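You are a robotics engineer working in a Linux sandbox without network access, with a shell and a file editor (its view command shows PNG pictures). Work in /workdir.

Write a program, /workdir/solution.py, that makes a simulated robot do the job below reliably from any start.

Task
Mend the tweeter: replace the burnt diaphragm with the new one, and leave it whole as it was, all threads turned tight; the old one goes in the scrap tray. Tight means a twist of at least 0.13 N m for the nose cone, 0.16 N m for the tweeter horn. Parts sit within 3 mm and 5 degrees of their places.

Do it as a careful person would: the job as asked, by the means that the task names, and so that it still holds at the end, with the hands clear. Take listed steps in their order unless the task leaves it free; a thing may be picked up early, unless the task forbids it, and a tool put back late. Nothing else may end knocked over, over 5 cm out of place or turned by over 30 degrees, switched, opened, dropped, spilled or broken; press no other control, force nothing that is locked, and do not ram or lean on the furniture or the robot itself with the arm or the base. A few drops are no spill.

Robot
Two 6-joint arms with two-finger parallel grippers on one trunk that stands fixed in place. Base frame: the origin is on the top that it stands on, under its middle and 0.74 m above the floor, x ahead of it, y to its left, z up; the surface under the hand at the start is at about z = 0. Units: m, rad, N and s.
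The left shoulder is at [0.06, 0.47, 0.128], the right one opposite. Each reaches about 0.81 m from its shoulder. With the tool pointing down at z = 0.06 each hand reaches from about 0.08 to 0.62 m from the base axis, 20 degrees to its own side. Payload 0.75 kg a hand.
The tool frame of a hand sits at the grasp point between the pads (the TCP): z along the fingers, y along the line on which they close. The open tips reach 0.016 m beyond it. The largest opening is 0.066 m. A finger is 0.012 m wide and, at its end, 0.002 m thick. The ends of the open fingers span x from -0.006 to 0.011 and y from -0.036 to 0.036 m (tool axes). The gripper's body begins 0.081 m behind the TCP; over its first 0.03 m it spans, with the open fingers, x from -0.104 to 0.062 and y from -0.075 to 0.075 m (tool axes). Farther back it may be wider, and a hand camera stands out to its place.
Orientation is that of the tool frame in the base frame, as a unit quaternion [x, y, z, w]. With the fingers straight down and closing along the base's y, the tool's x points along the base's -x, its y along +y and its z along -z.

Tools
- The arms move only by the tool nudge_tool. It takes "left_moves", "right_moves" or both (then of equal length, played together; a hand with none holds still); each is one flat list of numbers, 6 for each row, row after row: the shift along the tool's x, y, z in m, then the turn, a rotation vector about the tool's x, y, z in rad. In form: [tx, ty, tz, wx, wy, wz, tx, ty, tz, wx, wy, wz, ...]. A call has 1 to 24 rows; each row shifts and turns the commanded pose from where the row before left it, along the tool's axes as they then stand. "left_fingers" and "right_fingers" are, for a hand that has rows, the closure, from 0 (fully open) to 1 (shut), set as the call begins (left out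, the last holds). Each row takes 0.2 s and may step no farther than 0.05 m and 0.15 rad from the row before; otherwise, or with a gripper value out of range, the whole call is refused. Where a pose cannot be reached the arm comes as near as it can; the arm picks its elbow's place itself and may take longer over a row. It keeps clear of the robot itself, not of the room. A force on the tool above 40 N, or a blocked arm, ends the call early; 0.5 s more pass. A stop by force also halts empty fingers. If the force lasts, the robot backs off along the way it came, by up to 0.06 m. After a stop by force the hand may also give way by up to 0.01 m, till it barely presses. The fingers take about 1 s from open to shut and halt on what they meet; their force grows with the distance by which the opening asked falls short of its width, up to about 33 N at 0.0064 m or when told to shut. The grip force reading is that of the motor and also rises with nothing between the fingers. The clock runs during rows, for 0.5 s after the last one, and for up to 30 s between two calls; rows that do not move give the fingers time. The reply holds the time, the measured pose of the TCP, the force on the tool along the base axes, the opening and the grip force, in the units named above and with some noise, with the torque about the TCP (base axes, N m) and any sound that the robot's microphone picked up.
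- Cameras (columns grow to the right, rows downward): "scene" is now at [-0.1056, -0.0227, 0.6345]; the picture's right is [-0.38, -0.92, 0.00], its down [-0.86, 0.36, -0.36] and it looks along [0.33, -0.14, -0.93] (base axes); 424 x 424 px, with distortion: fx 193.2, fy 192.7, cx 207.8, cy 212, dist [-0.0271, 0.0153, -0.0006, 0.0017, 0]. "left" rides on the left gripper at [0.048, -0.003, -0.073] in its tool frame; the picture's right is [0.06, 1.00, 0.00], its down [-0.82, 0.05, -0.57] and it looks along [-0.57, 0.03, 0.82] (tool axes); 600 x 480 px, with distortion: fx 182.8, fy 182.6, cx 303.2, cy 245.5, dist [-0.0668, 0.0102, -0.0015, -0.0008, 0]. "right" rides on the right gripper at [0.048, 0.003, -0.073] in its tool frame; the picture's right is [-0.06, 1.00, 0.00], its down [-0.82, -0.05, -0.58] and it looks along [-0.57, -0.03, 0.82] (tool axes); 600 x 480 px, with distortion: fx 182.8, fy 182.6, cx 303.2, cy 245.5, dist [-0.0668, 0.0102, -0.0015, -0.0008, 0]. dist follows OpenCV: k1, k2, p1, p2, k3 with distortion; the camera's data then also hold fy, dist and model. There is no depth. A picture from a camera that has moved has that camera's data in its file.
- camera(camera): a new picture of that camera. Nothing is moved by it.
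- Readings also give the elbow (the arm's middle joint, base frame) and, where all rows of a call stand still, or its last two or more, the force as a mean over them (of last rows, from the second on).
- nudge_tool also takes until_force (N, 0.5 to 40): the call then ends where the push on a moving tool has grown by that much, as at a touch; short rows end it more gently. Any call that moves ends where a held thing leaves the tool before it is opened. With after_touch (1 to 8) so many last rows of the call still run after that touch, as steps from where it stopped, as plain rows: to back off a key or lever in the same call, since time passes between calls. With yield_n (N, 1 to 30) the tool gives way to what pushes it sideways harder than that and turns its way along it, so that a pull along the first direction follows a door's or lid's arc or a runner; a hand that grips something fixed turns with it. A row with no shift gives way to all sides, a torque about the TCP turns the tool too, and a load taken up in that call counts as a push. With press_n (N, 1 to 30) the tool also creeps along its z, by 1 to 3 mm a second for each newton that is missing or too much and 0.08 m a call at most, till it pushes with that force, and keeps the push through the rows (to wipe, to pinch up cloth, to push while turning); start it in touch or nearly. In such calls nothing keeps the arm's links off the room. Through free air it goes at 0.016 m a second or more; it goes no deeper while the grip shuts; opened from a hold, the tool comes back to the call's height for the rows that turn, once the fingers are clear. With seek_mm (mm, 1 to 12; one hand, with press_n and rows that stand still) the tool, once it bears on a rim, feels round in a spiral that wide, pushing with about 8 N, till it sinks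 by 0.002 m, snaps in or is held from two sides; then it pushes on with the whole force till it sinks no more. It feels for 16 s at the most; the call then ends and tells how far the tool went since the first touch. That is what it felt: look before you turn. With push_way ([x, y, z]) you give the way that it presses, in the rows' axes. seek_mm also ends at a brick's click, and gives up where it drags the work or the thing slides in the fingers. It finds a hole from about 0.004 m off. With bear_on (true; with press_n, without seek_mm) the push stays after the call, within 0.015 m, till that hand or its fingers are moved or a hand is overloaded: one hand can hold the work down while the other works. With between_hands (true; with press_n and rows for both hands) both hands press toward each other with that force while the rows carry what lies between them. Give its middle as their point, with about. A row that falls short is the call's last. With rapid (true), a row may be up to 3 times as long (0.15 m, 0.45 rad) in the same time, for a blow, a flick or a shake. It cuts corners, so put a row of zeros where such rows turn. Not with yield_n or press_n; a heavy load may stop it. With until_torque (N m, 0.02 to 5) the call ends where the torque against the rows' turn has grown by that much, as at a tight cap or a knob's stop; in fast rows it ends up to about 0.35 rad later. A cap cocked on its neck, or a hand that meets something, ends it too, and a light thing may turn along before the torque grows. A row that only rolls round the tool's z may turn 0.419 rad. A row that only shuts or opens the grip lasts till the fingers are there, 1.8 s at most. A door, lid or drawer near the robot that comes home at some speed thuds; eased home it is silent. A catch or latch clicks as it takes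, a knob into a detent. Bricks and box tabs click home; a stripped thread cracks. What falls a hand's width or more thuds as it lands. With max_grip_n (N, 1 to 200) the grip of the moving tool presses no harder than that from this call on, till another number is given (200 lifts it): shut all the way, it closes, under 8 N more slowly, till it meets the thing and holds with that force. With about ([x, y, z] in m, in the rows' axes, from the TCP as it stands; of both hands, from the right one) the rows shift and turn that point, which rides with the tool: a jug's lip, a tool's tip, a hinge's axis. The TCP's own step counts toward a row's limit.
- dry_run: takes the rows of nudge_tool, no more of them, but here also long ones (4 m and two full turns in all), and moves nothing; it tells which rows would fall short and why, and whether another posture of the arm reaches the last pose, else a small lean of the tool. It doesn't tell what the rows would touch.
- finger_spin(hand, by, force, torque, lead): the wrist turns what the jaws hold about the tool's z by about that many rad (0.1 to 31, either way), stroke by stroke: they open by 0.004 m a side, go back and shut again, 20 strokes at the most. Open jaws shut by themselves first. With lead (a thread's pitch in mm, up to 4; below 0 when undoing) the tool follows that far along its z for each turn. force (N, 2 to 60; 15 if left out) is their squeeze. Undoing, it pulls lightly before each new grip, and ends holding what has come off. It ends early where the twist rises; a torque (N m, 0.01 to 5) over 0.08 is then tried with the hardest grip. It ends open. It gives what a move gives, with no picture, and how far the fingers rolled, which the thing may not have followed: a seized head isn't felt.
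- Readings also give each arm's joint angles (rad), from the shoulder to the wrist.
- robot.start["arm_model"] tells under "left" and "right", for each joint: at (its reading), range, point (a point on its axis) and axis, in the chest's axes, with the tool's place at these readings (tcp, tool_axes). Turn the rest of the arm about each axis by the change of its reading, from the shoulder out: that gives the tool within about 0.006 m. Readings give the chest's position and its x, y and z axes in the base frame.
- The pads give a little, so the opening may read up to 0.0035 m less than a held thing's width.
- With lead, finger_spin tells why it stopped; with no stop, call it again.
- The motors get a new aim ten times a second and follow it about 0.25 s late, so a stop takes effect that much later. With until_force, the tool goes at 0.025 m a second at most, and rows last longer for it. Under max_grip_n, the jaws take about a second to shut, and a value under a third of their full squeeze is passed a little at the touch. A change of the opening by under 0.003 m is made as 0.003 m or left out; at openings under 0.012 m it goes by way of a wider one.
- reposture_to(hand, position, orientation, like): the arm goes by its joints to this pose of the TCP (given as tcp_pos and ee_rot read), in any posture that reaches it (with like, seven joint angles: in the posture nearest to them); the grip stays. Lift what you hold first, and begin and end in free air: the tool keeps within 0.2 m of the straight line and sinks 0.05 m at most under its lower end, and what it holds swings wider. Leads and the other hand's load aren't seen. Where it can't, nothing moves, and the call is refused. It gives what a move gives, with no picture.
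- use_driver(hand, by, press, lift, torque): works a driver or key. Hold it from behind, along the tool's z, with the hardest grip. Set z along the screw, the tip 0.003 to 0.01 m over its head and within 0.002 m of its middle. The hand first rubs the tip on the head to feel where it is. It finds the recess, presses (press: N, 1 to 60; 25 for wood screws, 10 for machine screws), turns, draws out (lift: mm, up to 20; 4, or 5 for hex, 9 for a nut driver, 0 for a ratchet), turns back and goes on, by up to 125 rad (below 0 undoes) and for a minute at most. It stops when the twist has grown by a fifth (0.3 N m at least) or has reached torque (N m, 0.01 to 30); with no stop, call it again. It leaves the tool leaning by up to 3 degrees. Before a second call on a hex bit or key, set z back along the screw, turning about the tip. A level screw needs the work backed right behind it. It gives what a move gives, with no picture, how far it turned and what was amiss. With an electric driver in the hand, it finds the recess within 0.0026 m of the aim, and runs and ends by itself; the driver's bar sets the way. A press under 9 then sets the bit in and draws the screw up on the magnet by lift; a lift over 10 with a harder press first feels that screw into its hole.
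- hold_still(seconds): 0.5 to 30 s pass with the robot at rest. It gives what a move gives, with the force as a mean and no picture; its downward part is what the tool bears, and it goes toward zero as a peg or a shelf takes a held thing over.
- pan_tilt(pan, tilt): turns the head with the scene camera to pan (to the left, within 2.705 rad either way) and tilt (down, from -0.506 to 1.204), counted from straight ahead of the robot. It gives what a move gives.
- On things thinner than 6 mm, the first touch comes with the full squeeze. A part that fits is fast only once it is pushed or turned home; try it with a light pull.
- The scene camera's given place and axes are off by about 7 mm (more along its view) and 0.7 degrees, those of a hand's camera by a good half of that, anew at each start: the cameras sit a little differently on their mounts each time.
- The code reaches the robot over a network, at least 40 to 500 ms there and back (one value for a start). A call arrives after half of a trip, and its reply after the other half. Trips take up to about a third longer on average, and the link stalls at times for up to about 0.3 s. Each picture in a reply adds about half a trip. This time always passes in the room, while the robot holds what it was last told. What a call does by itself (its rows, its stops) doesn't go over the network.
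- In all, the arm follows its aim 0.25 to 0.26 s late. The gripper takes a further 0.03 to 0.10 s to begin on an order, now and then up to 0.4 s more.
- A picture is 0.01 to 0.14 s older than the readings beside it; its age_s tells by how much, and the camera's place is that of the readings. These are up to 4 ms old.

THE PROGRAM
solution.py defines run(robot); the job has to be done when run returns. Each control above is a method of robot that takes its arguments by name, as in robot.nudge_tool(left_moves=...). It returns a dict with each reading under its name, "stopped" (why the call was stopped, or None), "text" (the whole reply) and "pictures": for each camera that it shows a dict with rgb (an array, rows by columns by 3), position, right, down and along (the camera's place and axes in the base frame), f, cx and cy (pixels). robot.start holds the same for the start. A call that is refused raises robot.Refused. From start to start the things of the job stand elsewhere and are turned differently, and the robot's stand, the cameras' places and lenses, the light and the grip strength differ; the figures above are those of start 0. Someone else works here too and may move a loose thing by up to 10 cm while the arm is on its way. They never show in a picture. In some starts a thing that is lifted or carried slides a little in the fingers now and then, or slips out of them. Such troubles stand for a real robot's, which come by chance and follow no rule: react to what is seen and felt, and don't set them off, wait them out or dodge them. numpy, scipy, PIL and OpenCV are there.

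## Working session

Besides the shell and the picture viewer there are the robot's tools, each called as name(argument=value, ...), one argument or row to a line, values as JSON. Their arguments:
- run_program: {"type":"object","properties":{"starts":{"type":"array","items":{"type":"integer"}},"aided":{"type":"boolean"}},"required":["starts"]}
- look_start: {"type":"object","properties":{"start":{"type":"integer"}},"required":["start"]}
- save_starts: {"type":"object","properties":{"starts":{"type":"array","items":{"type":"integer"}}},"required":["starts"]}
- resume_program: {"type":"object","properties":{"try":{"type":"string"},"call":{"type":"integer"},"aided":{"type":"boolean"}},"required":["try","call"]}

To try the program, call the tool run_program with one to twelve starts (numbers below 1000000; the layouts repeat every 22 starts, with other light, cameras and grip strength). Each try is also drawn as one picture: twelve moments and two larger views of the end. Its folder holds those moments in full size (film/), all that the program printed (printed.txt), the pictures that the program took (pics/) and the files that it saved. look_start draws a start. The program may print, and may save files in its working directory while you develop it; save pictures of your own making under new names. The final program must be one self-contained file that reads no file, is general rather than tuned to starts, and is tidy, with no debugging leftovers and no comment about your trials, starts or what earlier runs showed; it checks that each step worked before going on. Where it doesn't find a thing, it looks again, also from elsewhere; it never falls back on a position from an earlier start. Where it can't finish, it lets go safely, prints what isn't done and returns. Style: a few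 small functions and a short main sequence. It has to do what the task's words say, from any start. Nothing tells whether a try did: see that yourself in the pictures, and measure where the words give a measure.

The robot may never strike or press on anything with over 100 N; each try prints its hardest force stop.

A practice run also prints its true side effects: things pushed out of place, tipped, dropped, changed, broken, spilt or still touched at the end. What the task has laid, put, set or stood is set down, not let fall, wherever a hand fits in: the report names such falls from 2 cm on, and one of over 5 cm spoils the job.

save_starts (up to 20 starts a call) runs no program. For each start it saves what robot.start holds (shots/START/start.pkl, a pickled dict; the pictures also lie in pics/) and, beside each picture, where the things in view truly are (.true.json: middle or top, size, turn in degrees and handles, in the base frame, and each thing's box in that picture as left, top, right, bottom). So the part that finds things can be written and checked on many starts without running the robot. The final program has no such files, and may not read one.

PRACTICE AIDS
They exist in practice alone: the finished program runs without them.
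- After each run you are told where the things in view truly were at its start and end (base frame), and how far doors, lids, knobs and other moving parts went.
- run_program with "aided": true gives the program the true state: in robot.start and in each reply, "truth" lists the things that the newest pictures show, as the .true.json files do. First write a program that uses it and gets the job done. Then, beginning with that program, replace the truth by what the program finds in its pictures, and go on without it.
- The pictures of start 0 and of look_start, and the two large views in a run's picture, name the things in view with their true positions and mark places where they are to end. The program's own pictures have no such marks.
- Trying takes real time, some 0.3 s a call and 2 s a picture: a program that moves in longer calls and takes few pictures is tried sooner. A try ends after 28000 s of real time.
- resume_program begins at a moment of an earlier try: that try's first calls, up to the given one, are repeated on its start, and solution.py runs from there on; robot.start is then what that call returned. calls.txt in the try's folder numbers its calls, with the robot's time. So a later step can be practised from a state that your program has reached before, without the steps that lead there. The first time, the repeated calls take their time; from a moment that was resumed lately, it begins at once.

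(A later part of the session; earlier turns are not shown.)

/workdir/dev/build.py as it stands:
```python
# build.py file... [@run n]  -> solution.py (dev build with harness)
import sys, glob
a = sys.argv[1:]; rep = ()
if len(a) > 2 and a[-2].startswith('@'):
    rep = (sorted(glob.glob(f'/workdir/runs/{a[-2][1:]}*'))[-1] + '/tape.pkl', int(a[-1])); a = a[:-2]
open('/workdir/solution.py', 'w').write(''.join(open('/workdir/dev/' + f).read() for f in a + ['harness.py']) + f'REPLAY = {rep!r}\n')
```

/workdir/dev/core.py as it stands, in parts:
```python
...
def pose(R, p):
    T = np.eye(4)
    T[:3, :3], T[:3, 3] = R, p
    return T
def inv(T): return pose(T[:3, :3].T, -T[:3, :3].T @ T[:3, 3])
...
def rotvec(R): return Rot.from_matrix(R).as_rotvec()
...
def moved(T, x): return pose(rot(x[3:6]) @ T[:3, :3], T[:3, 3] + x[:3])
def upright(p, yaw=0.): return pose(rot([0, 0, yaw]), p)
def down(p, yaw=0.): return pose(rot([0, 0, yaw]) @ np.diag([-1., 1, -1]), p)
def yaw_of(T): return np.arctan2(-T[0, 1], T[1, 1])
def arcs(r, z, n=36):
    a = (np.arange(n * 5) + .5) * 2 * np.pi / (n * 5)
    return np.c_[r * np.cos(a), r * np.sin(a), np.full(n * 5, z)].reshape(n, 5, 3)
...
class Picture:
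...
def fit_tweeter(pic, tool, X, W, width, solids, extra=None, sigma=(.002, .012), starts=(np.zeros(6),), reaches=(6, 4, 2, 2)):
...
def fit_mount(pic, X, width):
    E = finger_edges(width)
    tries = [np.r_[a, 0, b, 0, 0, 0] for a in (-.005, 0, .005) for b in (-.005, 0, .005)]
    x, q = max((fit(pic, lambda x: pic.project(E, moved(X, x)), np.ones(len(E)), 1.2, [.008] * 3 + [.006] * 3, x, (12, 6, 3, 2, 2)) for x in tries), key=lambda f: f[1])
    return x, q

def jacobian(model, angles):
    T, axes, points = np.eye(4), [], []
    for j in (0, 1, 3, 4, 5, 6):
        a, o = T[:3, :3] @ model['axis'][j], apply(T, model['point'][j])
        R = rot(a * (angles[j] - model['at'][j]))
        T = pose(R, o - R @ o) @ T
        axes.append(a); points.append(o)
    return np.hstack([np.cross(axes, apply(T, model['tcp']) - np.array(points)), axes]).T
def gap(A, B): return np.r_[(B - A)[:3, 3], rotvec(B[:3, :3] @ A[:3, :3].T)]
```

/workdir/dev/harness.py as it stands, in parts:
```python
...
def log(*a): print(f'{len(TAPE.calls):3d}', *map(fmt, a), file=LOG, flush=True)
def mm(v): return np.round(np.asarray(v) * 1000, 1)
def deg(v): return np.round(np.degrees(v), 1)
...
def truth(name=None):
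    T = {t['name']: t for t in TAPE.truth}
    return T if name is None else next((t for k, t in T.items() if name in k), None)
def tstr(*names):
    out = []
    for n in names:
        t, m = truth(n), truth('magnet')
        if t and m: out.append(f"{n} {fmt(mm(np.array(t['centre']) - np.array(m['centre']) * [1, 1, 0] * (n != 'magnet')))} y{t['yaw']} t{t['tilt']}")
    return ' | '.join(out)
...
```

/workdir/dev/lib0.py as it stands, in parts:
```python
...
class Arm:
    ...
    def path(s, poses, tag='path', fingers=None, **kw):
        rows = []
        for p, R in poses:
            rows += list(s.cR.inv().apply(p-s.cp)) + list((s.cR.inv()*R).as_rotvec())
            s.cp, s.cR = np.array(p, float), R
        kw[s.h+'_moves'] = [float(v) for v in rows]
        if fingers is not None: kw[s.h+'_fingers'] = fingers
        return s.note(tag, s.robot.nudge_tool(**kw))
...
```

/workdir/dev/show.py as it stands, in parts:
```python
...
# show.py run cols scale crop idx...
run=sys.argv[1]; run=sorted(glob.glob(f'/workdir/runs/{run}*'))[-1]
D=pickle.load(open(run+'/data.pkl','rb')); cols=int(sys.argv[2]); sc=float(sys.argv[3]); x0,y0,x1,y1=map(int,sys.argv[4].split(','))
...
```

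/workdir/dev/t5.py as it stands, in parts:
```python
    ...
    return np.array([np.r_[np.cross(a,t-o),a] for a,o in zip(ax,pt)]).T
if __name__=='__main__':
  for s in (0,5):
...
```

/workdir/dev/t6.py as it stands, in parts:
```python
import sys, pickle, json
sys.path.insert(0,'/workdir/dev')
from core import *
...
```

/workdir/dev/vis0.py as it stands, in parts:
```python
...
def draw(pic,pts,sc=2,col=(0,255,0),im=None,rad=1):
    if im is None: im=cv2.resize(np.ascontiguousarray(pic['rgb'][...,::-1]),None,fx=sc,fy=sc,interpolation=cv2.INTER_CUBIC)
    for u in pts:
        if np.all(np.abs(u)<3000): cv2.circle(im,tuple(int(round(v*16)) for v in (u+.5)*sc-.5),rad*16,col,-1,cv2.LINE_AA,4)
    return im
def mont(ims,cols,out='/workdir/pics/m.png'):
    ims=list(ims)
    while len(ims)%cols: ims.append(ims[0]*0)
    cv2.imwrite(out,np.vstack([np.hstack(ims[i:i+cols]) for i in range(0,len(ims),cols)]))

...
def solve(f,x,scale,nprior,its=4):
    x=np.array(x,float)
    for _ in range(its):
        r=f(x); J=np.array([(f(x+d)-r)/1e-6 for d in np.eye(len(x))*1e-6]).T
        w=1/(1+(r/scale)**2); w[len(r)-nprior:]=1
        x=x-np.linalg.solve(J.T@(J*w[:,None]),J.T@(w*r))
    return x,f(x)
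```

View /workdir/pics/m.png

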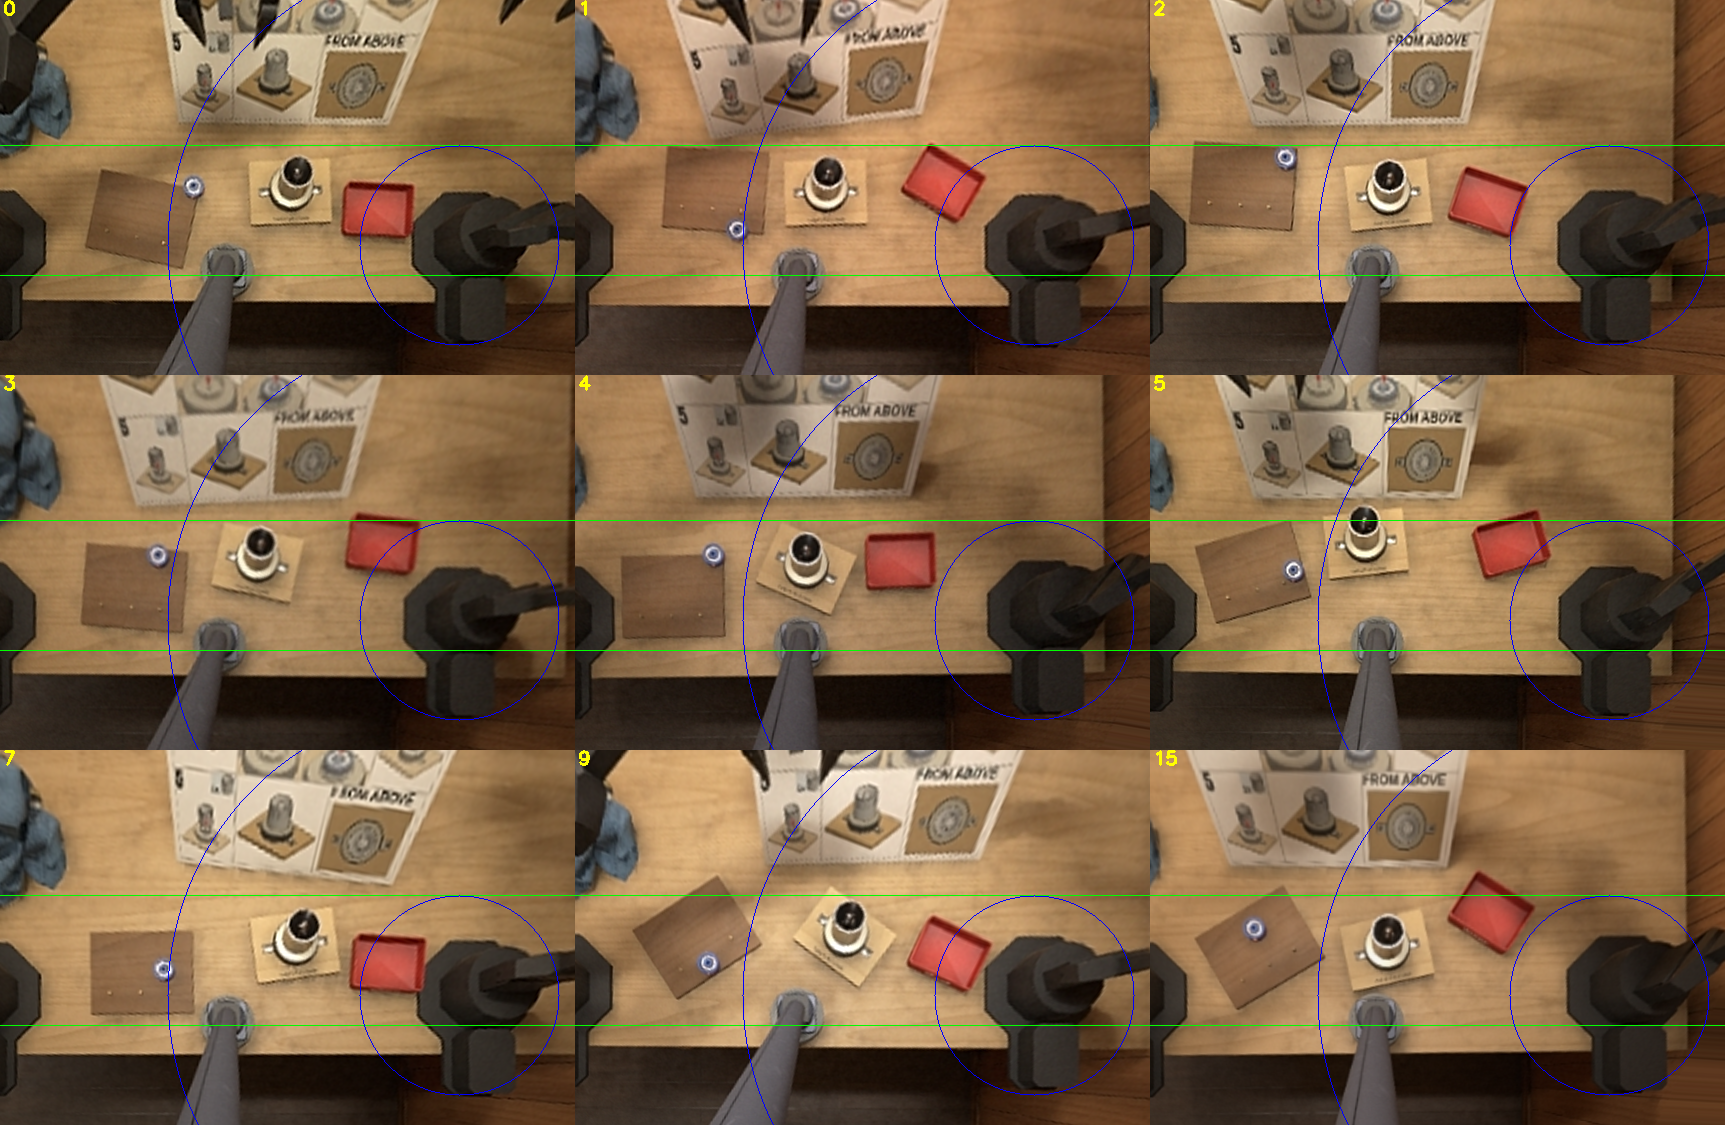

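```bash
cd /workdir; cat > dev/arm2.py <<'E'
from collections import namedtuple
Part = namedtuple('Part', 'name radius height seat hold force pitch strokes')
HORN = Part('horn', .028, .054, .040, .042, 15, .0015, 4)
CONE = Part('cone', .010, .032, .066, .0175, 25, .001, 5)
BUSH = Part('bush', .008, .011, .055, .0185, 15, 0, 0)
OLD = Part('burnt', .020, .015, .040, .024, 12, 0, 0)
NEW = OLD._replace(name='new')
UP = np.array([0, 0, 1.])
def closure(w): return float(np.clip(1 - w / .066, 0, 1))

class Arm:
    def __init__(s, robot, side):
        s.robot, s.side, s.error = robot, side, np.zeros(6)
        s.take(robot.start)
        s.aim = s.read
        s.mount = inv(s.read) @ Picture(robot.start['pictures'][side]).stated
    def take(s, r):
        h, s.reply = s.side, r
        s.read = pose(Rot.from_quat(r[h + '_ee_rot']).as_matrix(), r[h + '_tcp_pos'])
        s.width, s.angles = r[h + '_gripper_width'], r[h + '_joint angles']
        if r['stopped']: s.aim = s.read
    @property
    def tool(s): return moved(s.read, s.error)
    @property
    def at(s): return s.tool[:3, 3]
    @property
    def yaw(s): return yaw_of(s.tool)
    def note(s, tag):
        r, h = s.reply, s.side
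        log(tag, f"t{r['t']} {h[0]} p", mm(s.at - s.W[:3, 3]), 'lag', mm((s.read - s.aim)[:3, 3]), 'tilt', deg(s.tool[:2, 2]), 'q6', s.angles[6], 'F', np.array(r[h + '_contact_force']), 'Tz', r[h + '_wrist_torque'][2], 'w', mm(s.width), r[h + '_gripper_force'], r['stopped'] or '', ' '.join(l for l in r['text'].split('\n') if not l.startswith(('t:', 'left', 'right', 'chest', 'head'))))
    def play(s, poses, opening=None, tag='play', **options):
        if opening is not None: options[s.side + '_fingers'] = closure(opening)
        for i in range(0, len(poses), 24):
            rows = []
            for T in poses[i:i + 24]:
                d, s.aim = inv(s.aim) @ T, T
                rows += [*d[:3, 3], *rotvec(d[:3, :3])]
            s.take(s.robot.nudge_tool(**{s.side + '_moves': [float(v) for v in rows]}, **options)); s.note(tag)
            if s.reply['stopped']: return False
        return True
    def line(s, *goals, step=.03):
        poses = [s.aim]
        for goal in goals:
            T = poses[-1]; d = gap(T, moved(goal, -s.error))
            n = int(max(1, np.ceil(np.linalg.norm(d[:3]) / step), np.ceil(np.linalg.norm(d[3:]) / .14)))
            poses += [moved(T, d * i / n) for i in range(1, n + 1)]
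        return poses[1:]
    def go(s, *goals, step=.03, **options): return s.play(s.line(*goals, step=step), tag='go', **options)
    def settle(s, goal, tol=.0008, tries=3, step=.03, **options):
        for _ in range(tries):
            poses = s.line(goal, step=step); end = poses[-1]
            for k in range(12):
                a, ph = .006 * (1 - k / 12), k * np.pi / 2
                poses.append(moved(end, a * np.r_[np.cos(ph), np.sin(ph), .7 * np.cos(ph + 2.3), 0, 0, 0]))
            s.play(poses + [end], tag='settle', **options)
            s.aim = s.read
            d = gap(s.tool, goal)
            if np.linalg.norm(d[:3] * [1, 1, .6]) < tol and np.linalg.norm(d[3:5]) < .012: break
    def glide(s, goal, step=.004, **options):
        band = np.array([.004, .009, .006, .002, .002, 0])
        J = jacobian(s.robot.start['arm_model'][s.side], s.angles)
        d = gap(s.tool, goal)
        dq, lag = np.linalg.solve(J, d), np.linalg.solve(J, gap(s.read, s.aim))
        k = np.clip(abs(dq) / .003, 0, 1)
        first = moved(s.read, J @ (k * np.sign(dq) * np.maximum(band, lag * np.sign(dq)) + (1 - k) * lag))
        n = int(np.ceil(np.linalg.norm(d[:3]) / step))
        return s.play([moved(first, d * i / n) for i in range(n + 1)], tag='glide', **options)
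    def roll(s, to, pitch=0, step=.4, wait=0, **options):
        by = to - s.angles[6]; n = int(np.ceil(abs(by) / step))
        return s.play([s.aim] * wait + [s.aim @ upright([0, 0, pitch * a / 2 / np.pi], a) for a in by * np.arange(1, n + 1) / n], tag=f'roll{by:.2f}', **options)
    def grip(s, part):
        s.play([s.aim], 0, tag='grip', max_grip_n=part.force)
    def release(s, part): s.play([s.aim] * 4, 2 * part.radius + .016, tag='release')
    def picture(s, tag=''):
        pic = Picture(s.robot.camera(camera=s.side)['pictures'][s.side])
        pic.cam = s.tool @ s.mount
        MARKS.append(dict(call=pic.pic['call'], side=s.side, tag=tag, tool=s.tool, read=s.read, X=s.mount, W=s.W, width=s.width, truth=truth()))
        return pic
    def look(s, solids=(), extra=None, tag='', **kw):
        pic = s.picture(tag)
        tool, q, E = fit_tweeter(pic, s.tool, s.mount, s.W, s.width, solids, extra, **kw)
        e0 = s.error
        if q > .4: s.error = gap(s.read, tool)
        MARKS[-1].update(tool=s.tool, q=q)
        log('LOOK', tag, 'q', round(q, 2), len(E), 'err', mm(s.error[:3]), deg(s.error[3:]), 'change', mm((s.error - e0)[:3]), deg((s.error - e0)[3:]), 'at', mm(s.at - s.W[:3, 3]))
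        return pic

def first_look(A):
    W = A.W; c = W[:3, 3]
    A.play(A.line(down(c + .22 * UP)) + [moved(down(c + .22 * UP), -A.error)] * 2)
    x, q = fit_mount(A.picture('mount'), A.mount, A.width); A.mount = moved(A.mount, x); log('mount', mm(x), q)
    A.settle(down(c + .165 * UP), tries=1)
    horn = [(W, .0305, .04, .094)]
    starts = [np.r_[a, b, 0, 0, 0, 0] for a in np.arange(-2, 3) * .006 for b in np.arange(-2, 3) * .006]
    A.look(horn, arcs(.0244, .094), sigma=(.02, .1), starts=starts, reaches=(10, 6, 4, 3, 2, 2))

def unscrew(A, part, solids):
    c = A.W[:3, 3]; z = part.seat + part.hold
    A.roll(2.85, opening=2 * part.radius + .016)
    A.settle(down(c + (z + .03) * UP, A.yaw), tries=1); A.look(solids, tag='above')
    A.settle(down(c + z * UP, A.yaw), tries=1, step=.015); A.look(solids, tag='round')
    for i in range(12):
        if np.linalg.norm(A.at - c - z * UP) > .002: A.settle(down(c + z * UP, A.yaw), tol=.0012, tries=2)
        A.grip(part)
        A.roll(-2.85, part.pitch); z += part.pitch * .9; log(tstr('magnet', part.name))
        if i + 1 >= part.strokes:
            A.look(solids, tag='turned'); z0 = A.at[2]; aim = A.aim
            A.glide(down(np.r_[c[:2], z0 + .008], A.yaw)); A.look(solids, tag='pulled'); log(tstr('magnet', part.name))
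            if A.at[2] - z0 > .004: return
            A.play([aim])
        A.roll(2.85, wait=3, opening=2 * part.radius + .016); A.look(solids, tag='stroke')

def lift(A, part, top, solids):
    c = A.W[:3, 3]
    while A.at[2] - part.hold < top + .004:
        A.glide(down(np.r_[c[:2], A.at[2] + .012], A.yaw)); log(tstr('magnet', part.name))
    A.go(down(np.r_[c[:2], top + .015 + part.hold], A.yaw)); A.look(solids, tag='lifted')

def park(A, part, spot, floor=0.):
    z = A.at[2]
    A.roll(A.angles[0])
    A.picture('carry')
    A.go(down(np.r_[spot, z]), down(np.r_[spot, floor + part.hold + .025]))
    A.settle(down(np.r_[spot, floor + part.hold + .012]), tries=1); A.picture('hover'); log(tstr(part.name))
    A.glide(down(np.r_[spot, floor + part.hold - .003])); log(tstr(part.name))
    A.release(part); log(tstr(part.name)); A.picture('released')
    A.go(down(np.r_[spot, floor + part.hold + .035]), step=.015); A.picture('parked')
    A.go(down(np.r_[spot, .14])); A.picture('high')

def pull_off(A, part, solids):
    c = A.W[:3, 3]; z = part.seat + part.hold
    A.go(down(c + .14 * UP), opening=2 * part.radius + .016)
    A.settle(down(c + (z + .03) * UP), tries=1); A.look(solids, tag='above')
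    A.settle(down(c + (z + .002) * UP), tries=1, step=.015); A.look(solids, tag='round')
    A.settle(down(c + z * UP)); A.look(solids, tag='round')
    A.grip(part); A.look(solids, tag='held'); log(tstr('magnet', part.name))
    lift(A, part, .074, solids)
E
cat > dev/e6.py <<'E'
def run(robot):
    L, A = Arm(robot, 'left'), Arm(robot, 'right')
    m = truth('magnet')
    W = A.W = L.W = upright(np.array(m['centre']) * [1, 1, 0], np.radians(m['yaw'])); c = W[:3, 3]
    L.go(down([0.25, 0.33, 0.24]))
    first_look(A)
    horn = [(W, .0305, .04, .099)]
    stack = [(W, .025, .04, .056), (W, .011, .04, .1)]
    unscrew(A, HORN, horn); lift(A, HORN, .098, horn); park(A, HORN, [.38, -.54])
    A.go(down(c + .16 * UP))
    unscrew(A, CONE, stack); lift(A, CONE, .074, stack); park(A, CONE, [.38, -.44])
    pull_off(A, BUSH, stack); park(A, BUSH, [.30, -.46])
    pull_off(A, OLD, stack); park(A, OLD, truth('scrap tray')['centre'][:2], .004)
    A.go(down(c + .14 * UP)); A.settle(down(c + .11 * UP), tries=1); A.look(stack, tag='bare')
    A.settle(down(c + [-.04, 0, .085]), tries=1); A.look(stack, tag='bare side')
E
python3 dev/build.py core.py arm2.py e6.py
```

```text
(no output)
```

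run_program(
  starts=[1],
  aided=true,
)

```text
start 1: the program ran to its end; ended at 279 s after 149 calls; force stops 0; side effects: none; picture: runs/011_start1/film.png
truly, at the start (base frame, m): tweeter magnet middle [0.163, -0.052, 0.037], turned -88.0 degrees; new diaphragm middle [0.089, 0.118, 0.016], turned 59.0 degrees; brass bush middle [0.163, -0.052, 0.06], turned -88.0 degrees; nose cone middle [0.163, -0.052, 0.082], turned -88.0 degrees; tweeter horn middle [0.163, -0.052, 0.067], turned -88.0 degrees; burnt diaphragm middle [0.163, -0.052, 0.047], turned -88.0 degrees; scrap top [0.18, -0.279, 0.004], turned -121.0 degrees; tweeter leaflet middle [0.393, -0.022, 0.133], turned -83.0 degrees; peg board middle [0.171, 0.165, 0.008], turned -94.0 degrees; scrap tray middle [0.18, -0.279, 0.014], turned -121.0 degrees; blue t-shirt middle [0.367, 0.428, 0.044], its own corners (two of the hem, then the upper outer ends) [[0.359, 0.522, 0.003], [0.386, 0.418, 0.002], [0.239, 0.509, 0.012], [0.427, 0.497, 0.001]], the middle of its top edge [0.336, 0.318, 0.005], 12% lying open
truly, at the end (base frame, m): tweeter magnet middle [0.162, -0.055, 0.037], turned -87.0 degrees; new diaphragm middle [0.089, 0.118, 0.016], turned 59.0 degrees; brass bush middle [0.296, -0.46, 0.006], turned -87.0 degrees; nose cone middle [0.374, -0.439, 0.016], turned -143.0 degrees; tweeter horn middle [0.377, -0.537, 0.027], turned -116.0 degrees; burnt diaphragm middle [0.177, -0.28, 0.012], turned -81.0 degrees; scrap top [0.18, -0.279, 0.004], turned -121.0 degrees; peg board middle [0.171, 0.165, 0.008], turned -94.0 degrees; scrap tray middle [0.18, -0.279, 0.014], turned -121.0 degrees; blue t-shirt middle [0.367, 0.428, 0.044], its own corners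 (two of the hem, then the upper outer ends) [[0.359, 0.522, 0.003], [0.386, 0.418, 0.002], [0.239, 0.509, 0.012], [0.427, 0.497, 0.001]], the middle of its top edge [0.336, 0.318, 0.005], 12% lying open; tweeter leaflet middle [0.393, -0.022, 0.133], turned -83.0 degrees
```

```bash
cd /workdir; cut -c1-150 runs/011_start1/log.txt | grep -v -e ' go t' | sed -n '1,175p'
```

```text
  2 play t7.0 r p [1.2 -3.5 215.8] lag [1.2 -3.5 -4.2] tilt [0.7 -1] q6 1.328 F [-1.7 -6.5 -3] Tz 0.06 w 66 0  
  3 mount [-0.6 0.6 -0.9 -6.4 -1.6 3.8] 0.9813
  4 settle t11.1 r p [1.8 -0.5 157.8] lag [1.8 -0.5 -7.2] tilt [0.6 -1.4] q6 1.333 F [1.3 4.6 1.6] Tz -0.04 w 66 0  
  5 LOOK  q 0.88 116 err [1.9 -2.4 -0.7] [-0.8 -0.5 1.6] change [1.9 -2.4 -0.7] [-0.8 -0.5 1.6] at [3.7 -2.9 157.1]
  6 roll1.52 t13.2 r p [3.5 -2.2 156.9] lag [-0.2 0.7 -0.2] tilt [1.2 -1.9] q6 2.845 F [1.7 6.5 1.6] Tz 0.07 w 66 0.1  
  7 settle t16.9 r p [0.5 -0.7 111.7] lag [0.5 -0.7 -0.3] tilt [0.4 -0.1] q6 2.841 F [1 0.8 -0.4] Tz 0.04 w 66 0  
  8 LOOK above q 0.93 69 err [1.5 -1.9 -1.5] [-1.1 -0.7 1.6] change [-0.4 0.5 -0.8] [-0.3 -0.2 -0.1] at [0.1 -0.2 110.9]
  9 settle t20.9 r p [-0.4 0.2 82.4] lag [-0.4 0.2 0.4] tilt [-0 0] q6 2.834 F [-0.3 -1.2 -0.5] Tz 0.01 w 66 0.1  
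 10 LOOK round q 0.81 62 err [1.4 -1.6 -1.6] [-1.2 -0.6 1.7] change [-0.1 0.3 -0.1] [-0.1 0.1 0.1] at [-0.5 0.5 82.3]
 11 grip t22.7 r p [0 0.9 82.3] lag [0.5 0.4 0] tilt [-0.2 0] q6 2.833 F [0.5 3.3 0.6] Tz 0.02 w 55.8 13.3  
 12 roll-5.68 t26.4 r p [-0.2 0.8 82.8] lag [0.3 0.3 -0.9] tilt [-0.4 0.1] q6 -2.841 F [0.8 2.5 0.4] Tz -0.11 w 54.8 13.6  
 12 magnet [163 -52 37] y-88.0 t0 | horn [0 0 69] y-132.0 t0
 13 roll5.69 t31.0 r p [-0.6 1.3 83.1] lag [-0.1 0.8 -0.6] tilt [-0.3 0.2] q6 2.827 F [0.5 2.8 -0.9] Tz 0.08 w 65.7 0.1  
 14 LOOK stroke q 0.82 62 err [2 -1.9 -1.7] [-1.1 -0.5 1.3] change [0.5 -0.3 -0] [0 0.1 -0.4] at [-0 1 83]
 15 grip t32.8 r p [0.3 0.9 83.1] lag [0.2 0.7 -0.5] tilt [-0.4 0.3] q6 2.833 F [1.2 2.8 -0.1] Tz -0.04 w 55.8 13.1  
 16 roll-5.68 t36.5 r p [-0.3 0.5 83.8] lag [-0.4 0.4 -1.1] tilt [-0.4 0] q6 -2.829 F [-0.6 0.2 0.1] Tz -0.07 w 55.8 13.4  
 16 magnet [163 -52 37] y-88.0 t0 | horn [0 0 70] y-167.0 t0
 17 roll5.68 t41.2 r p [-0.2 0.9 84.1] lag [-0.3 0.8 -0.8] tilt [-0.4 0.2] q6 2.829 F [1.6 4.8 -0.6] Tz 0.08 w 65.7 0.2  
 18 LOOK stroke q 0.83 62 err [2.4 -1.9 -1.7] [-1.3 -0.6 1] change [0.4 -0.1 -0.1] [-0.2 -0.1 -0.2] at [0.2 0.9 84.1]
 19 grip t43.0 r p [-0 0.3 84.2] lag [-0.5 0.2 -0.7] tilt [-0.3 -0.2] q6 2.829 F [0.8 3.2 -0.9] Tz 0.02 w 55.1 13.1  
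 20 roll-5.68 t46.8 r p [0.2 0.2 84.8] lag [-0.3 0.1 -1.5] tilt [-0.4 -0.2] q6 -2.834 F [0.2 4 -1.7] Tz -0.15 w 55.1 13  
 20 magnet [163 -52 37] y-88.0 t0 | horn [0 0 71] y158.0 t0
 21 roll5.68 t51.4 r p [0.2 -0.2 85.1] lag [-0.3 -0.3 -1.2] tilt [-0.3 -0.2] q6 2.827 F [0 0.5 -0.5] Tz 0.04 w 66 0  
 22 LOOK stroke q 0.83 62 err [2.3 -1.1 -1.7] [-1.1 -0.5 0.7] change [-0.1 0.9 0.1] [0.2 0.1 -0.3] at [0.1 0.6 85.1]
 23 grip t53.2 r p [0.1 0.6 85.2] lag [-0.3 -0.3 -1.1] tilt [-0.4 -0] q6 2.836 F [0.1 0 0.7] Tz 0.06 w 55.8 12.8  
 24 roll-5.69 t56.9 r p [-0 -0.2 85.8] lag [-0.5 -1.1 -1.8] tilt [-0.6 -0.2] q6 -2.836 F [-0.2 0 0.8] Tz -0.06 w 55.8 12.7  
 24 magnet [163 -52 37] y-87.0 t0 | horn [0 -1 72] y123.0 t1
 25 LOOK turned q 0.85 64 err [2.9 -1 -1.6] [-1.3 -0.5 1.1] change [0.6 0 0.1] [-0.2 -0 0.4] at [0.6 -0.1 85.9]
 26 glide t58.7 r p [1.6 -0.9 92.7] lag [1.7 -2.8 -6.7] tilt [0.1 -0.1] q6 -2.836 F [2 4.1 -4] Tz 0.07 w 55.8 12.7  
 27 LOOK pulled q 0.88 64 err [3.1 -1.2 -1.4] [-1.3 -0.5 0.9] change [0.2 -0.2 0.2] [0 0 -0.2] at [1.8 -1.1 92.9]
 27 magnet [163 -52 37] y-87.0 t0 | horn [1 -2 79] y123.0 t1
 28 glide t60.7 r p [-0.9 -0.3 102.8] lag [1.4 -3.3 -8.8] tilt [0.1 -0.3] q6 -2.829 F [-0.1 1.5 -4.9] Tz 0.05 w 55.8 12.6  
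 28 magnet [163 -52 37] y-87.0 t0 | horn [-2 -1 89] y123.0 t0
 29 glide t62.4 r p [-0.5 0.5 114.7] lag [-2.4 -2 -8.9] tilt [-0.3 -0.5] q6 -2.834 F [1.1 0.9 -6.1] Tz -0.07 w 55.8 12.4  
 29 magnet [163 -52 37] y-87.0 t0 | horn [-1 0 101] y123.0 t1
 30 glide t64.1 r p [-0.7 -1.5 127.9] lag [-2.9 -2.5 -8.6] tilt [-0.2 -0.1] q6 -2.836 F [-0.4 2 -4.7] Tz -0.09 w 55.8 13.2  
 30 magnet [163 -52 37] y-87.0 t0 | horn [-1 -2 114] y123.0 t1
 31 glide t65.9 r p [-0.3 -1 139.8] lag [-2.4 -3.1 -8.7] tilt [-0.2 -0.1] q6 -2.836 F [-1.4 1 -5.2] Tz -0.06 w 55.8 12.1  
 31 magnet [163 -52 37] y-87.0 t0 | horn [-1 -2 126] y123.0 t1
 32 glide t67.5 r p [0.3 1 151.4] lag [-1.3 -2.3 -9.1] tilt [-0.2 -0.1] q6 -2.836 F [-0.1 0.6 -4.6] Tz 0 w 55.8 12.5  
 32 magnet [163 -52 37] y-87.0 t0 | horn [0 0 138] y123.0 t1
 34 LOOK lifted q 0.86 78 err [2.6 -2.2 -1.3] [-0.7 -0.7 0.8] change [-0.6 -0.9 0.1] [0.5 -0.2 -0.2] at [-0.1 0.2 151.7]
 35 roll4.17 t71.8 r p [-1.5 -1.3 152] lag [-1 -0.3 -3.1] tilt [-0.2 0.3] q6 1.316 F [1 4.1 -2.5] Tz 0.07 w 55.8 13.2  
 38 settle t80.5 r p [215.5 -482.3 43.6] lag [-1.5 5.7 -10.4] tilt [-1.2 2] q6 -0.239 F [-1.6 0.6 -3.6] Tz 0.08 w 55.8 13.3  
 39 horn [211 -479 30] y-116.0 t3
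 40 glide t82.2 r p [217.2 -487.4 40.3] lag [1.9 -0.3 2.7] tilt [-0.1 0.2] q6 -0.216 F [2.8 -0.6 2.8] Tz 0.05 w 55.8 12.6  
 40 horn [214 -485 27] y-116.0 t0
 41 release t83.9 r p [217.5 -487.4 39.3] lag [2.2 -0.3 1.7] tilt [0.3 -0] q6 -0.215 F [4.2 -1 -0.2] Tz 0 w 65.7 0.1  
 41 horn [214 -485 27] y-116.0 t0
 48 roll1.51 t93.4 r p [3.5 -3.2 151.6] lag [3.5 -3.2 -8.4] tilt [1.2 -1.6] q6 2.843 F [-1.3 -6.2 -1.6] Tz 0.04 w 41.6 0.2  
 49 settle t97.1 r p [4 -2 101.6] lag [4 -2 -11.9] tilt [1 -1.9] q6 2.847 F [-0.1 0.1 -0.6] Tz 0.04 w 37.6 0  
 50 LOOK above q 0.8 84 err [2.7 -1.2 -1.4] [-1.2 -0.5 0.8] change [0.2 0.9 -0.1] [-0.5 0.3 -0] at [4.1 -1 101.5]
 51 settle t101.1 r p [0.5 0.5 85] lag [0.5 0.5 1.5] tilt [0.3 0.1] q6 2.84 F [-0.1 2.2 0.5] Tz 0.02 w 37.6 0  
 52 LOOK round q 0.79 74 err [2.7 -1 -1.7] [-1.1 -0.5 0.8] change [-0 0.2 -0.3] [0 -0 0.1] at [0.5 0.7 84.7]
 53 grip t102.9 r p [-0.1 1.5 84.3] lag [-0.6 0.8 -0.4] tilt [0.2 0.4] q6 2.84 F [1.6 5.5 1.5] Tz 0.05 w 19.1 22.5  
 54 roll-5.69 t106.6 r p [0.2 1 84.9] lag [-0.3 0.3 -0.7] tilt [0.1 0.3] q6 -2.838 F [0.8 4 -3.2] Tz -0.1 w 19.1 22.1  
 54 magnet [162 -53 37] y-87.0 t0 | cone [0 0 83] y-123.0 t0
 55 roll5.69 t112.0 r p [0.3 -0 84.9] lag [-0.2 -0.7 -0.7] tilt [0.1 0.1] q6 2.824 F [0.2 1.1 -1.4] Tz 0.07 w 36 0.1  
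 56 LOOK stroke q 0.8 72 err [2.8 -0.7 -1.5] [-1.2 -0.5 0.6] change [0.1 0.3 0.2] [-0 -0 -0.2] at [0.4 0.3 85.1]
 57 grip t113.8 r p [0.1 0.4 85.2] lag [-0.5 -0.6 -0.6] tilt [0.2 -0] q6 2.836 F [0 -0.8 0.6] Tz -0.02 w 19.1 21.8  
 58 roll-5.69 t117.5 r p [-0.2 -0.5 86.1] lag [-0.8 -1.5 -0.6] tilt [-0.1 -0.2] q6 -2.838 F [-0.4 -1.8 -2.3] Tz -0.11 w 18.8 22  
 58 magnet [162 -54 37] y-87.0 t0 | cone [0 0 84] y-157.0 t0
 59 roll5.69 t122.0 r p [0.1 0.3 86.6] lag [-0.5 -0.7 -0.1] tilt [0.1 0] q6 2.827 F [1.1 2.6 -0.9] Tz 0.06 w 36 0  
 60 LOOK stroke q 0.81 73 err [2.7 0.2 -1.6] [-1.2 -0.5 0.7] change [-0 0.9 -0.2] [-0 0 0.1] at [0 1.2 86.5]
 61 grip t123.8 r p [-0.2 1 86.6] lag [-0.7 -0.9 -0] tilt [-0.1 -0.1] q6 2.834 F [-0.7 -2 0.4] Tz -0.02 w 18.5 23  
 62 roll-5.68 t127.5 r p [-0.2 1.1 87.5] lag [-0.7 -0.7 -0] tilt [-0 -0.2] q6 -2.833 F [0.6 3.1 0.8] Tz -0.11 w 18.5 22.4  
 62 magnet [162 -54 37] y-87.0 t0 | cone [0 0 85] y168.0 t0
 63 roll5.68 t132.0 r p [0.1 0.9 87.9] lag [-0.4 -0.9 0.4] tilt [0.2 -0] q6 2.829 F [0.8 0.7 -0.6] Tz 0.06 w 36.6 0  
 64 LOOK stroke q 0.81 74 err [2.9 -0 -1.8] [-1.1 -0.5 0.5] change [0.1 -0.2 -0.1] [0 -0 -0.2] at [0.3 0.7 87.7]
 65 grip t134.0 r p [-0.1 1.1 87.8] lag [-0.8 -0.5 0.5] tilt [0.2 -0] q6 2.84 F [0 -1.1 0.4] Tz 0.09 w 18.5 22.8  
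 66 roll-5.69 t137.9 r p [0.2 1 88.5] lag [-0.5 -0.6 0.3] tilt [0.2 -0] q6 -2.841 F [-1.2 0.3 -5.1] Tz -0.06 w 18.5 22.8  
 66 magnet [162 -54 37] y-87.0 t0 | cone [0 0 86] y133.0 t0
 67 roll5.69 t142.4 r p [0.3 1 88.9] lag [-0.4 -0.6 0.7] tilt [0.3 -0.1] q6 2.834 F [1.1 2.1 -0.1] Tz 0.03 w 35.6 0  
 68 LOOK stroke q 0.82 73 err [3 0 -1.7] [-1 -0.5 0.5] change [0.1 0.1 0.1] [0.1 0 0.1] at [0.4 1 89]
 69 settle t146.2 r p [0.3 -0.6 89.7] lag [0.3 -0.6 2.6] tilt [-0.1 0.1] q6 2.833 F [0.6 2.5 -0.6] Tz 0 w 35.6 0  
 70 settle t149.7 r p [-0.9 -0.2 86.6] lag [-0.9 -0.2 -0.5] tilt [-0.1 0.1] q6 2.826 F [0.4 -0.6 -0.6] Tz 0.02 w 35.6 0  
 71 grip t151.6 r p [0.4 -0.1 86.7] lag [1.3 0.1 0.1] tilt [0 0.1] q6 2.826 F [0.6 -0.6 -0.9] Tz 0.05 w 18.8 22.2  
 72 roll-5.68 t155.3 r p [-0.8 -0.7 87.3] lag [0.1 -0.5 -0.2] tilt [-0 -0.3] q6 -2.833 F [0.9 0.9 -0.9] Tz -0.05 w 18.8 22.2  
 72 magnet [162 -55 37] y-87.0 t0 | cone [0 1 86] y96.0 t0
 73 LOOK turned q 0.83 75 err [3.8 1 -1.7] [-1.2 -0.4 0.9] change [0.8 1 -0] [-0.2 0.2 0.3] at [0 0.3 87.3]
 74 glide t157.1 r p [0.1 -0.1 94.2] lag [-0.3 -1.8 -6.6] tilt [-0.2 -0.6] q6 -2.836 F [0.7 0.7 -3.4] Tz -0.02 w 18.8 22.3  
 75 LOOK pulled q 0.84 81 err [3.7 0.9 -1.5] [-1.3 -0.4 0.6] change [-0.1 -0.1 0.2] [-0.1 -0 -0.2] at [-0 -0.2 94.4]
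 75 magnet [162 -55 37] y-87.0 t0 | cone [0 0 93] y96.0 t0
 76 glide t159.2 r p [0.1 -0.3 108.5] lag [-0.2 -2.2 -6.8] tilt [-0 -0.3] q6 -2.836 F [0.2 0.3 -3.7] Tz 0.07 w 18.8 21.9  
 76 magnet [162 -55 37] y-87.0 t0 | cone [0 0 107] y96.0 t0
 78 LOOK lifted q 0.86 83 err [3.8 1.2 -1.4] [-1.1 -0.4 0.5] change [0.2 0.3 0.2] [0.1 -0 -0.1] at [0.4 0.7 108.7]
 79 roll4.17 t163.2 r p [0.5 0.7 108.4] lag [0.4 0.4 1.8] tilt [0.1 0.1] q6 1.321 F [-0.5 -0.4 0.8] Tz 0.09 w 18.8 22.6  
 82 settle t171.3 r p [212.3 -384.7 27.4] lag [-4.7 3.3 -2.1] tilt [-0.6 0.9] q6 0.058 F [-2.8 -0.1 -1] Tz 0.02 w 18.8 21.9  
 83 cone [208 -383 26] y-143.0 t2
 84 glide t173.3 r p [216.2 -385.7 16.4] lag [2 3.2 6.1] tilt [-0.4 0.5] q6 0.058 F [-4.3 1.7 11.6] Tz 0.05 w 18.8 22.1  
 84 cone [212 -384 16] y-143.0 t0
 85 release t176.3 r p [216.3 -385.6 16.5] lag [2.1 3.3 6.2] tilt [-0.4 0.5] q6 0.058 F [0.6 1.8 -0.5] Tz -0.07 w 35.6 0.1  
 85 cone [212 -384 16] y-143.0 t0
 92 settle t187.2 r p [2.9 -2.7 98.6] lag [2.9 -2.7 -4.9] tilt [0.7 -0.8] q6 1.339 F [0.8 2.1 0] Tz -0.01 w 31.7 0.2  
 93 LOOK above q 0.71 79 err [3 0.7 -1.8] [-1 -0.3 0.7] change [-0.8 -0.5 -0.5] [0.1 0.2 0.1] at [2.1 -3.2 98.2]
 94 settle t191.2 r p [0.8 -1 73.9] lag [0.8 -1 -1.6] tilt [0.1 -0.5] q6 1.346 F [-0.2 1.7 -0.9] Tz 0.02 w 31.7 0  
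 95 LOOK round q 0.66 68 err [3.5 0.7 -2.3] [-0.8 0.2 0.8] change [0.4 0 -0.5] [0.2 0.5 0.1] at [1.3 -1 73.4]
 96 settle t195.1 r p [0.2 0.5 73.9] lag [0.2 0.5 0.4] tilt [-0.2 0.3] q6 1.344 F [0.3 1 -0.2] Tz -0.01 w 31.7 0.1  
 97 LOOK round q 0.64 69 err [3.5 0.7 -2.3] [-0.9 0.4 0.7] change [0.1 -0 0] [-0.1 0.1 -0] at [0.2 0.5 73.9]
 98 grip t197.3 r p [0.2 0.6 74] lag [0 0.1 0.1] tilt [-0.4 0.2] q6 1.344 F [0.2 0.8 0.5] Tz 0.01 w 15.2 12.5  
 99 LOOK held q 0.63 72 err [3.5 0.8 -2.1] [-1.1 0.3 0.7] change [-0.1 0 0.1] [-0.1 -0.1 0] at [0.2 0.7 74.2]
 99 magnet [162 -55 37] y-87.0 t0 | bush [0 0 61] y-87.0 t0
100 glide t199.4 r p [0.1 -0.1 85.8] lag [0.6 -2.3 -5.9] tilt [0.2 -0.4] q6 1.344 F [0.4 0.9 -1.6] Tz 0.07 w 15.2 12.7  
100 magnet [162 -55 37] y-87.0 t0 | bush [0 0 72] y-87.0 t0
101 glide t201.1 r p [0.1 -0.3 98.2] lag [-0.7 -2.1 -6.4] tilt [0.2 -0.4] q6 1.344 F [0.7 1.3 -3.1] Tz 0.01 w 15.2 12.7  
101 magnet [162 -55 37] y-87.0 t0 | bush [0 -1 84] y-87.0 t0
103 LOOK lifted q 0.73 78 err [3.2 0.8 -1.3] [-1 -0.2 0.7] change [-0.2 0.1 0.8] [0 -0.4 0] at [-0.7 -2.2 101.8]
104 roll-0.01 t203.2 r p [-0.7 -2 102.4] lag [-0.4 -2 -5.9] tilt [0.5 -0.8] q6 1.344 F [1.1 0.3 -3.9] Tz 0.05 w 15.2 12.8  
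107 settle t211.1 r p [134 -404.1 28.9] lag [-3 3.9 -1.6] tilt [-0.7 1.3] q6 -0.002 F [0.4 -0.1 -1.4] Tz -0.03 w 15.2 12.6  
108 bush [131 -402 15] y-87.0 t3
109 glide t213.1 r p [137.6 -406.6 16.4] lag [3.6 1.1 4.3] tilt [0.1 0.1] q6 0.016 F [-2 0.5 11] Tz 0.06 w 15.5 13.4  
109 bush [134 -405 6] y-87.0 t0
110 release t215.2 r p [137.6 -406.8 16.3] lag [3.6 0.9 4.2] tilt [0 0] q6 0.016 F [-1.8 -0.2 0.3] Tz 0.04 w 32.3 0.1  
110 bush [134 -405 6] y-87.0 t0
117 settle t226.2 r p [0.4 -2.6 85.6] lag [0.4 -2.6 -8.4] tilt [0.6 -1.3] q6 1.351 F [0 2 -0.8] Tz 0 w 56.1 0.1  
118 LOOK above q 0.6 88 err [2.9 0.4 -1.8] [-0.7 -0.4 0.7] change [-0.3 -0.4 -0.4] [0.3 -0.3 -0.1] at [0.1 -3 85.1]
119 settle t230.2 r p [1.2 0 67.1] lag [1.2 0 1.1] tilt [0.2 0] q6 1.337 F [0.4 0 0.2] Tz 0.01 w 56.1 0.2  
120 LOOK round q 0.58 74 err [3.1 0.9 -2] [-1 -0 0.8] change [0.2 0.5 -0.2] [-0.4 0.4 0.1] at [1.4 0.5 66.9]
121 settle t234.0 r p [0.1 -1.4 61.1] lag [0.1 -1.4 -2.9] tilt [-0.2 -0.2] q6 1.342 F [1.4 0.6 -1] Tz 0.05 w 56.1 0.1  
122 settle t237.6 r p [-0.1 0.2 65.5] lag [-0.1 0.2 1.5] tilt [-0.1 0.1] q6 1.346 F [-0.1 0.9 -1.7] Tz -0.01 w 56.1 0.1  
123 settle t241.1 r p [0.4 0.2 62.8] lag [0.4 0.2 -1.2] tilt [-0.2 -0.1] q6 1.342 F [-0.2 -1.2 -0.8] Tz 0.02 w 56.1 0  
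124 LOOK round q 0.57 71 err [3.1 1.1 -2.2] [-1.3 -0.2 0.9] change [-0 0.2 -0.2] [-0.2 -0.1 0.1] at [0.4 0.4 62.6]
125 grip t243.7 r p [0.8 1 62.7] lag [0.4 0.6 0.1] tilt [0.1 -0.1] q6 1.342 F [-0.1 0.5 0.2] Tz 0.02 w 39.6 10  
126 LOOK held q 0.61 65 err [3.2 0.8 -2.3] [-1.1 0.3 0.9] change [0.1 -0.3 -0.2] [0.1 0.5 -0] at [0.9 0.7 62.6]
126 magnet [162 -55 37] y-87.0 t0 | burnt [0 0 48] y-87.0 t0
127 glide t245.7 r p [0.3 -0.3 73.7] lag [1.3 -2.2 -6.4] tilt [0.2 -0.1] q6 1.344 F [0.1 1.7 -3.8] Tz 0.08 w 39.6 9.9  
127 magnet [162 -55 37] y-87.0 t0 | burnt [-1 -1 59] y-87.0 t1
128 glide t247.4 r p [0.4 0.5 85.9] lag [1 -1.5 -6.2] tilt [0.2 -0.1] q6 1.346 F [0.7 0.2 -4] Tz 0.06 w 39.6 9.6  
128 magnet [162 -55 37] y-87.0 t0 | burnt [0 0 71] y-87.0 t1
129 glide t249.1 r p [0.3 -0.1 98.4] lag [0.6 -1.9 -6] tilt [0.2 -0.2] q6 1.346 F [0.3 1 -4] Tz 0.02 w 39.6 10  
129 magnet [162 -55 37] y-87.0 t0 | burnt [-1 0 83] y-87.0 t1
130 glide t250.8 r p [-1.1 -0.1 110.9] lag [-0.8 -1.9 -6.3] tilt [-0.1 0.4] q6 1.346 F [0.8 0.7 -3.5] Tz -0.01 w 39.6 10.1  
130 magnet [162 -55 37] y-87.0 t0 | burnt [-2 0 96] y-87.0 t0
132 LOOK lifted q 0.72 83 err [3.7 0.6 -1.7] [-1 -0.1 0.7] change [0.5 -0.2 0.6] [0.2 -0.4 -0.2] at [0.6 -1.7 112.4]
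133 roll-0.01 t253.0 r p [0.3 -2.8 112.8] lag [-0.2 -2.6 -0.8] tilt [0.6 -0.1] q6 1.342 F [0.2 -2 -1.7] Tz -0.08 w 39.6 10.4  
136 settle t260.0 r p [16.7 -226.3 41.3] lag [-0.3 0.7 1.3] tilt [0.2 0.7] q6 1.009 F [-0.1 0.2 0] Tz 0.06 w 39.3 9.2  
137 burnt [15 -226 26] y-81.0 t0
138 glide t262.2 r p [17.2 -225.1 26.6] lag [1.4 4.4 5] tilt [0.1 0.2] q6 1.018 F [-1.2 -3 12.3] Tz 0.01 w 39.3 9.8  
138 burnt [15 -225 11] y-81.0 t0
139 release t264.3 r p [16.8 -225.5 26.7] lag [1 4 5.1] tilt [0 0] q6 1.016 F [-1.9 -0.7 0.2] Tz -0.05 w 56.1 0.1  
139 burnt [15 -225 12] y-81.0 t0
146 settle t274.1 r p [-0.5 -0.2 106.4] lag [-0.5 -0.2 -3.6] tilt [0 -0.8] q6 1.347 F [0.4 1.5 0.1] Tz -0.02 w 56.1 0  
147 LOOK bare q 0.69 92 err [3.3 0.5 -1.5] [-0.8 -0.3 0.8] change [-0.4 -0.2 0.2] [0.2 -0.2 0.1] at [-0.9 -0.3 106.6]
148 settle t278.1 r p [-39.4 -0.6 85.6] lag [0.6 -0.6 0.6] tilt [0.2 0.3] q6 1.435 F [-0.3 0.2 0] Tz -0.02 w 56.1 0.1  
149 LOOK bare side q 0.63 47 err [3.2 0.2 -1.5] [-0.5 -0.4 0.8] change [-0.1 -0.3 -0] [0.3 -0.1 0] at [-39.5 -0.9 85.6]
149 real seconds 524
```

```bash
cd /workdir
cat > dev/tp.py <<'E'
import pickle, glob, sys
sys.path.insert(0,'/workdir/dev')
from core import *
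from vis0 import draw, mont
def load(run):
    run=sorted(glob.glob(f'/workdir/runs/{run}*'))[-1]
    first,calls=pickle.load(open(run+'/tape.pkl','rb')); marks=pickle.load(open(run+'/marks.pkl','rb'))
    out={}
    for m in marks:
        r=calls[m['call']-1][2] if m['call'] else first
        p=r['pictures'][m['side']]; pic=Picture(dict(p,rgb=cv2.imdecode(p['rgb'],1)))
        if 'tool' in m: pic.cam=m['tool']@m['X']
        pic.m=m; out[m['call']]=pic
    return out
def crop(pic,box,sc,pts=(),gamma=.75,label=None):
    im=(255*(pic.rgb/255.)**gamma).astype(np.uint8); x0,y0,x1,y1=map(int,box)
    im=cv2.copyMakeBorder(im,200,200,200,200,0)[y0+200:y1+200,x0+200:x1+200]
    out=draw(dict(rgb=im),[],sc)
    for u,col in zip(pts,[(0,255,0),(255,0,255),(255,255,0),(0,0,255)]*5): draw(None,np.reshape(u,(-1,2))-[x0,y0],sc,col,out)
    cv2.putText(out,label or f"{pic.m['call']} {pic.m['tag']}",(3,14),0,.5,(0,255,255),1); return out
if __name__=='__main__':
    P=load(sys.argv[1])
    if len(sys.argv)==2: print([(k,p.m['tag']) for k,p in P.items()]); sys.exit()
    mont([crop(P[int(k)],sys.argv[4].split(','),float(sys.argv[3]),P[int(k)].m.get('uv',()) if not k.endswith('_') else ()) for k in sys.argv[5:]],int(sys.argv[2]))
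E
python3 dev/tp.py 011; python3 dev/tp.py 011 4 2.4 225,140,385,300 78 80 83 89 95 99 103 105 108 112 114 126
```

```text
[(3, 'mount'), (5, ''), (8, 'above'), (10, 'round'), (14, 'stroke'), (18, 'stroke'), (22, 'stroke'), (25, 'turned'), (27, 'pulled'), (34, 'lifted'), (36, 'carry'), (39, 'hover'), (42, 'released'), (44, 'parked'), (46, 'high'), (50, 'above'), (52, 'round'), (56, 'stroke'), (60, 'stroke'), (64, 'stroke'), (68, 'stroke'), (73, 'turned'), (75, 'pulled'), (78, 'lifted'), (80, 'carry'), (83, 'hover'), (86, 'released'), (88, 'parked'), (90, 'high'), (93, 'above'), (95, 'round'), (97, 'round'), (99, 'held'), (103, 'lifted'), (105, 'carry'), (108, 'hover'), (111, 'released'), (113, 'parked'), (115, 'high'), (118, 'above'), (120, 'round'), (124, 'round'), (126, 'held'), (132, 'lifted'), (134, 'carry'), (137, 'hover'), (140, 'released'), (142, 'parked'), (144, 'high'), (147, 'bare'), (149, 'bare side')]Traceback (most recent call last):
  File "/workdir/dev/tp.py", line 24, in <module>
    mont([crop(P[int(k)],sys.argv[4].split(','),float(sys.argv[3]),P[int(k)].m.get('uv',()) if not k.endswith('_') else ()) for k in sys.argv[5:]],int(sys.argv[2]))
               ~^^^^^^^^
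KeyError: 89
```

```bash
cd /workdir; python3 dev/tp.py 011 4 2.6 225,140,385,300 78 80 83 88 95 99 103 105 108 113 115 126
```

```text
(no output)
```

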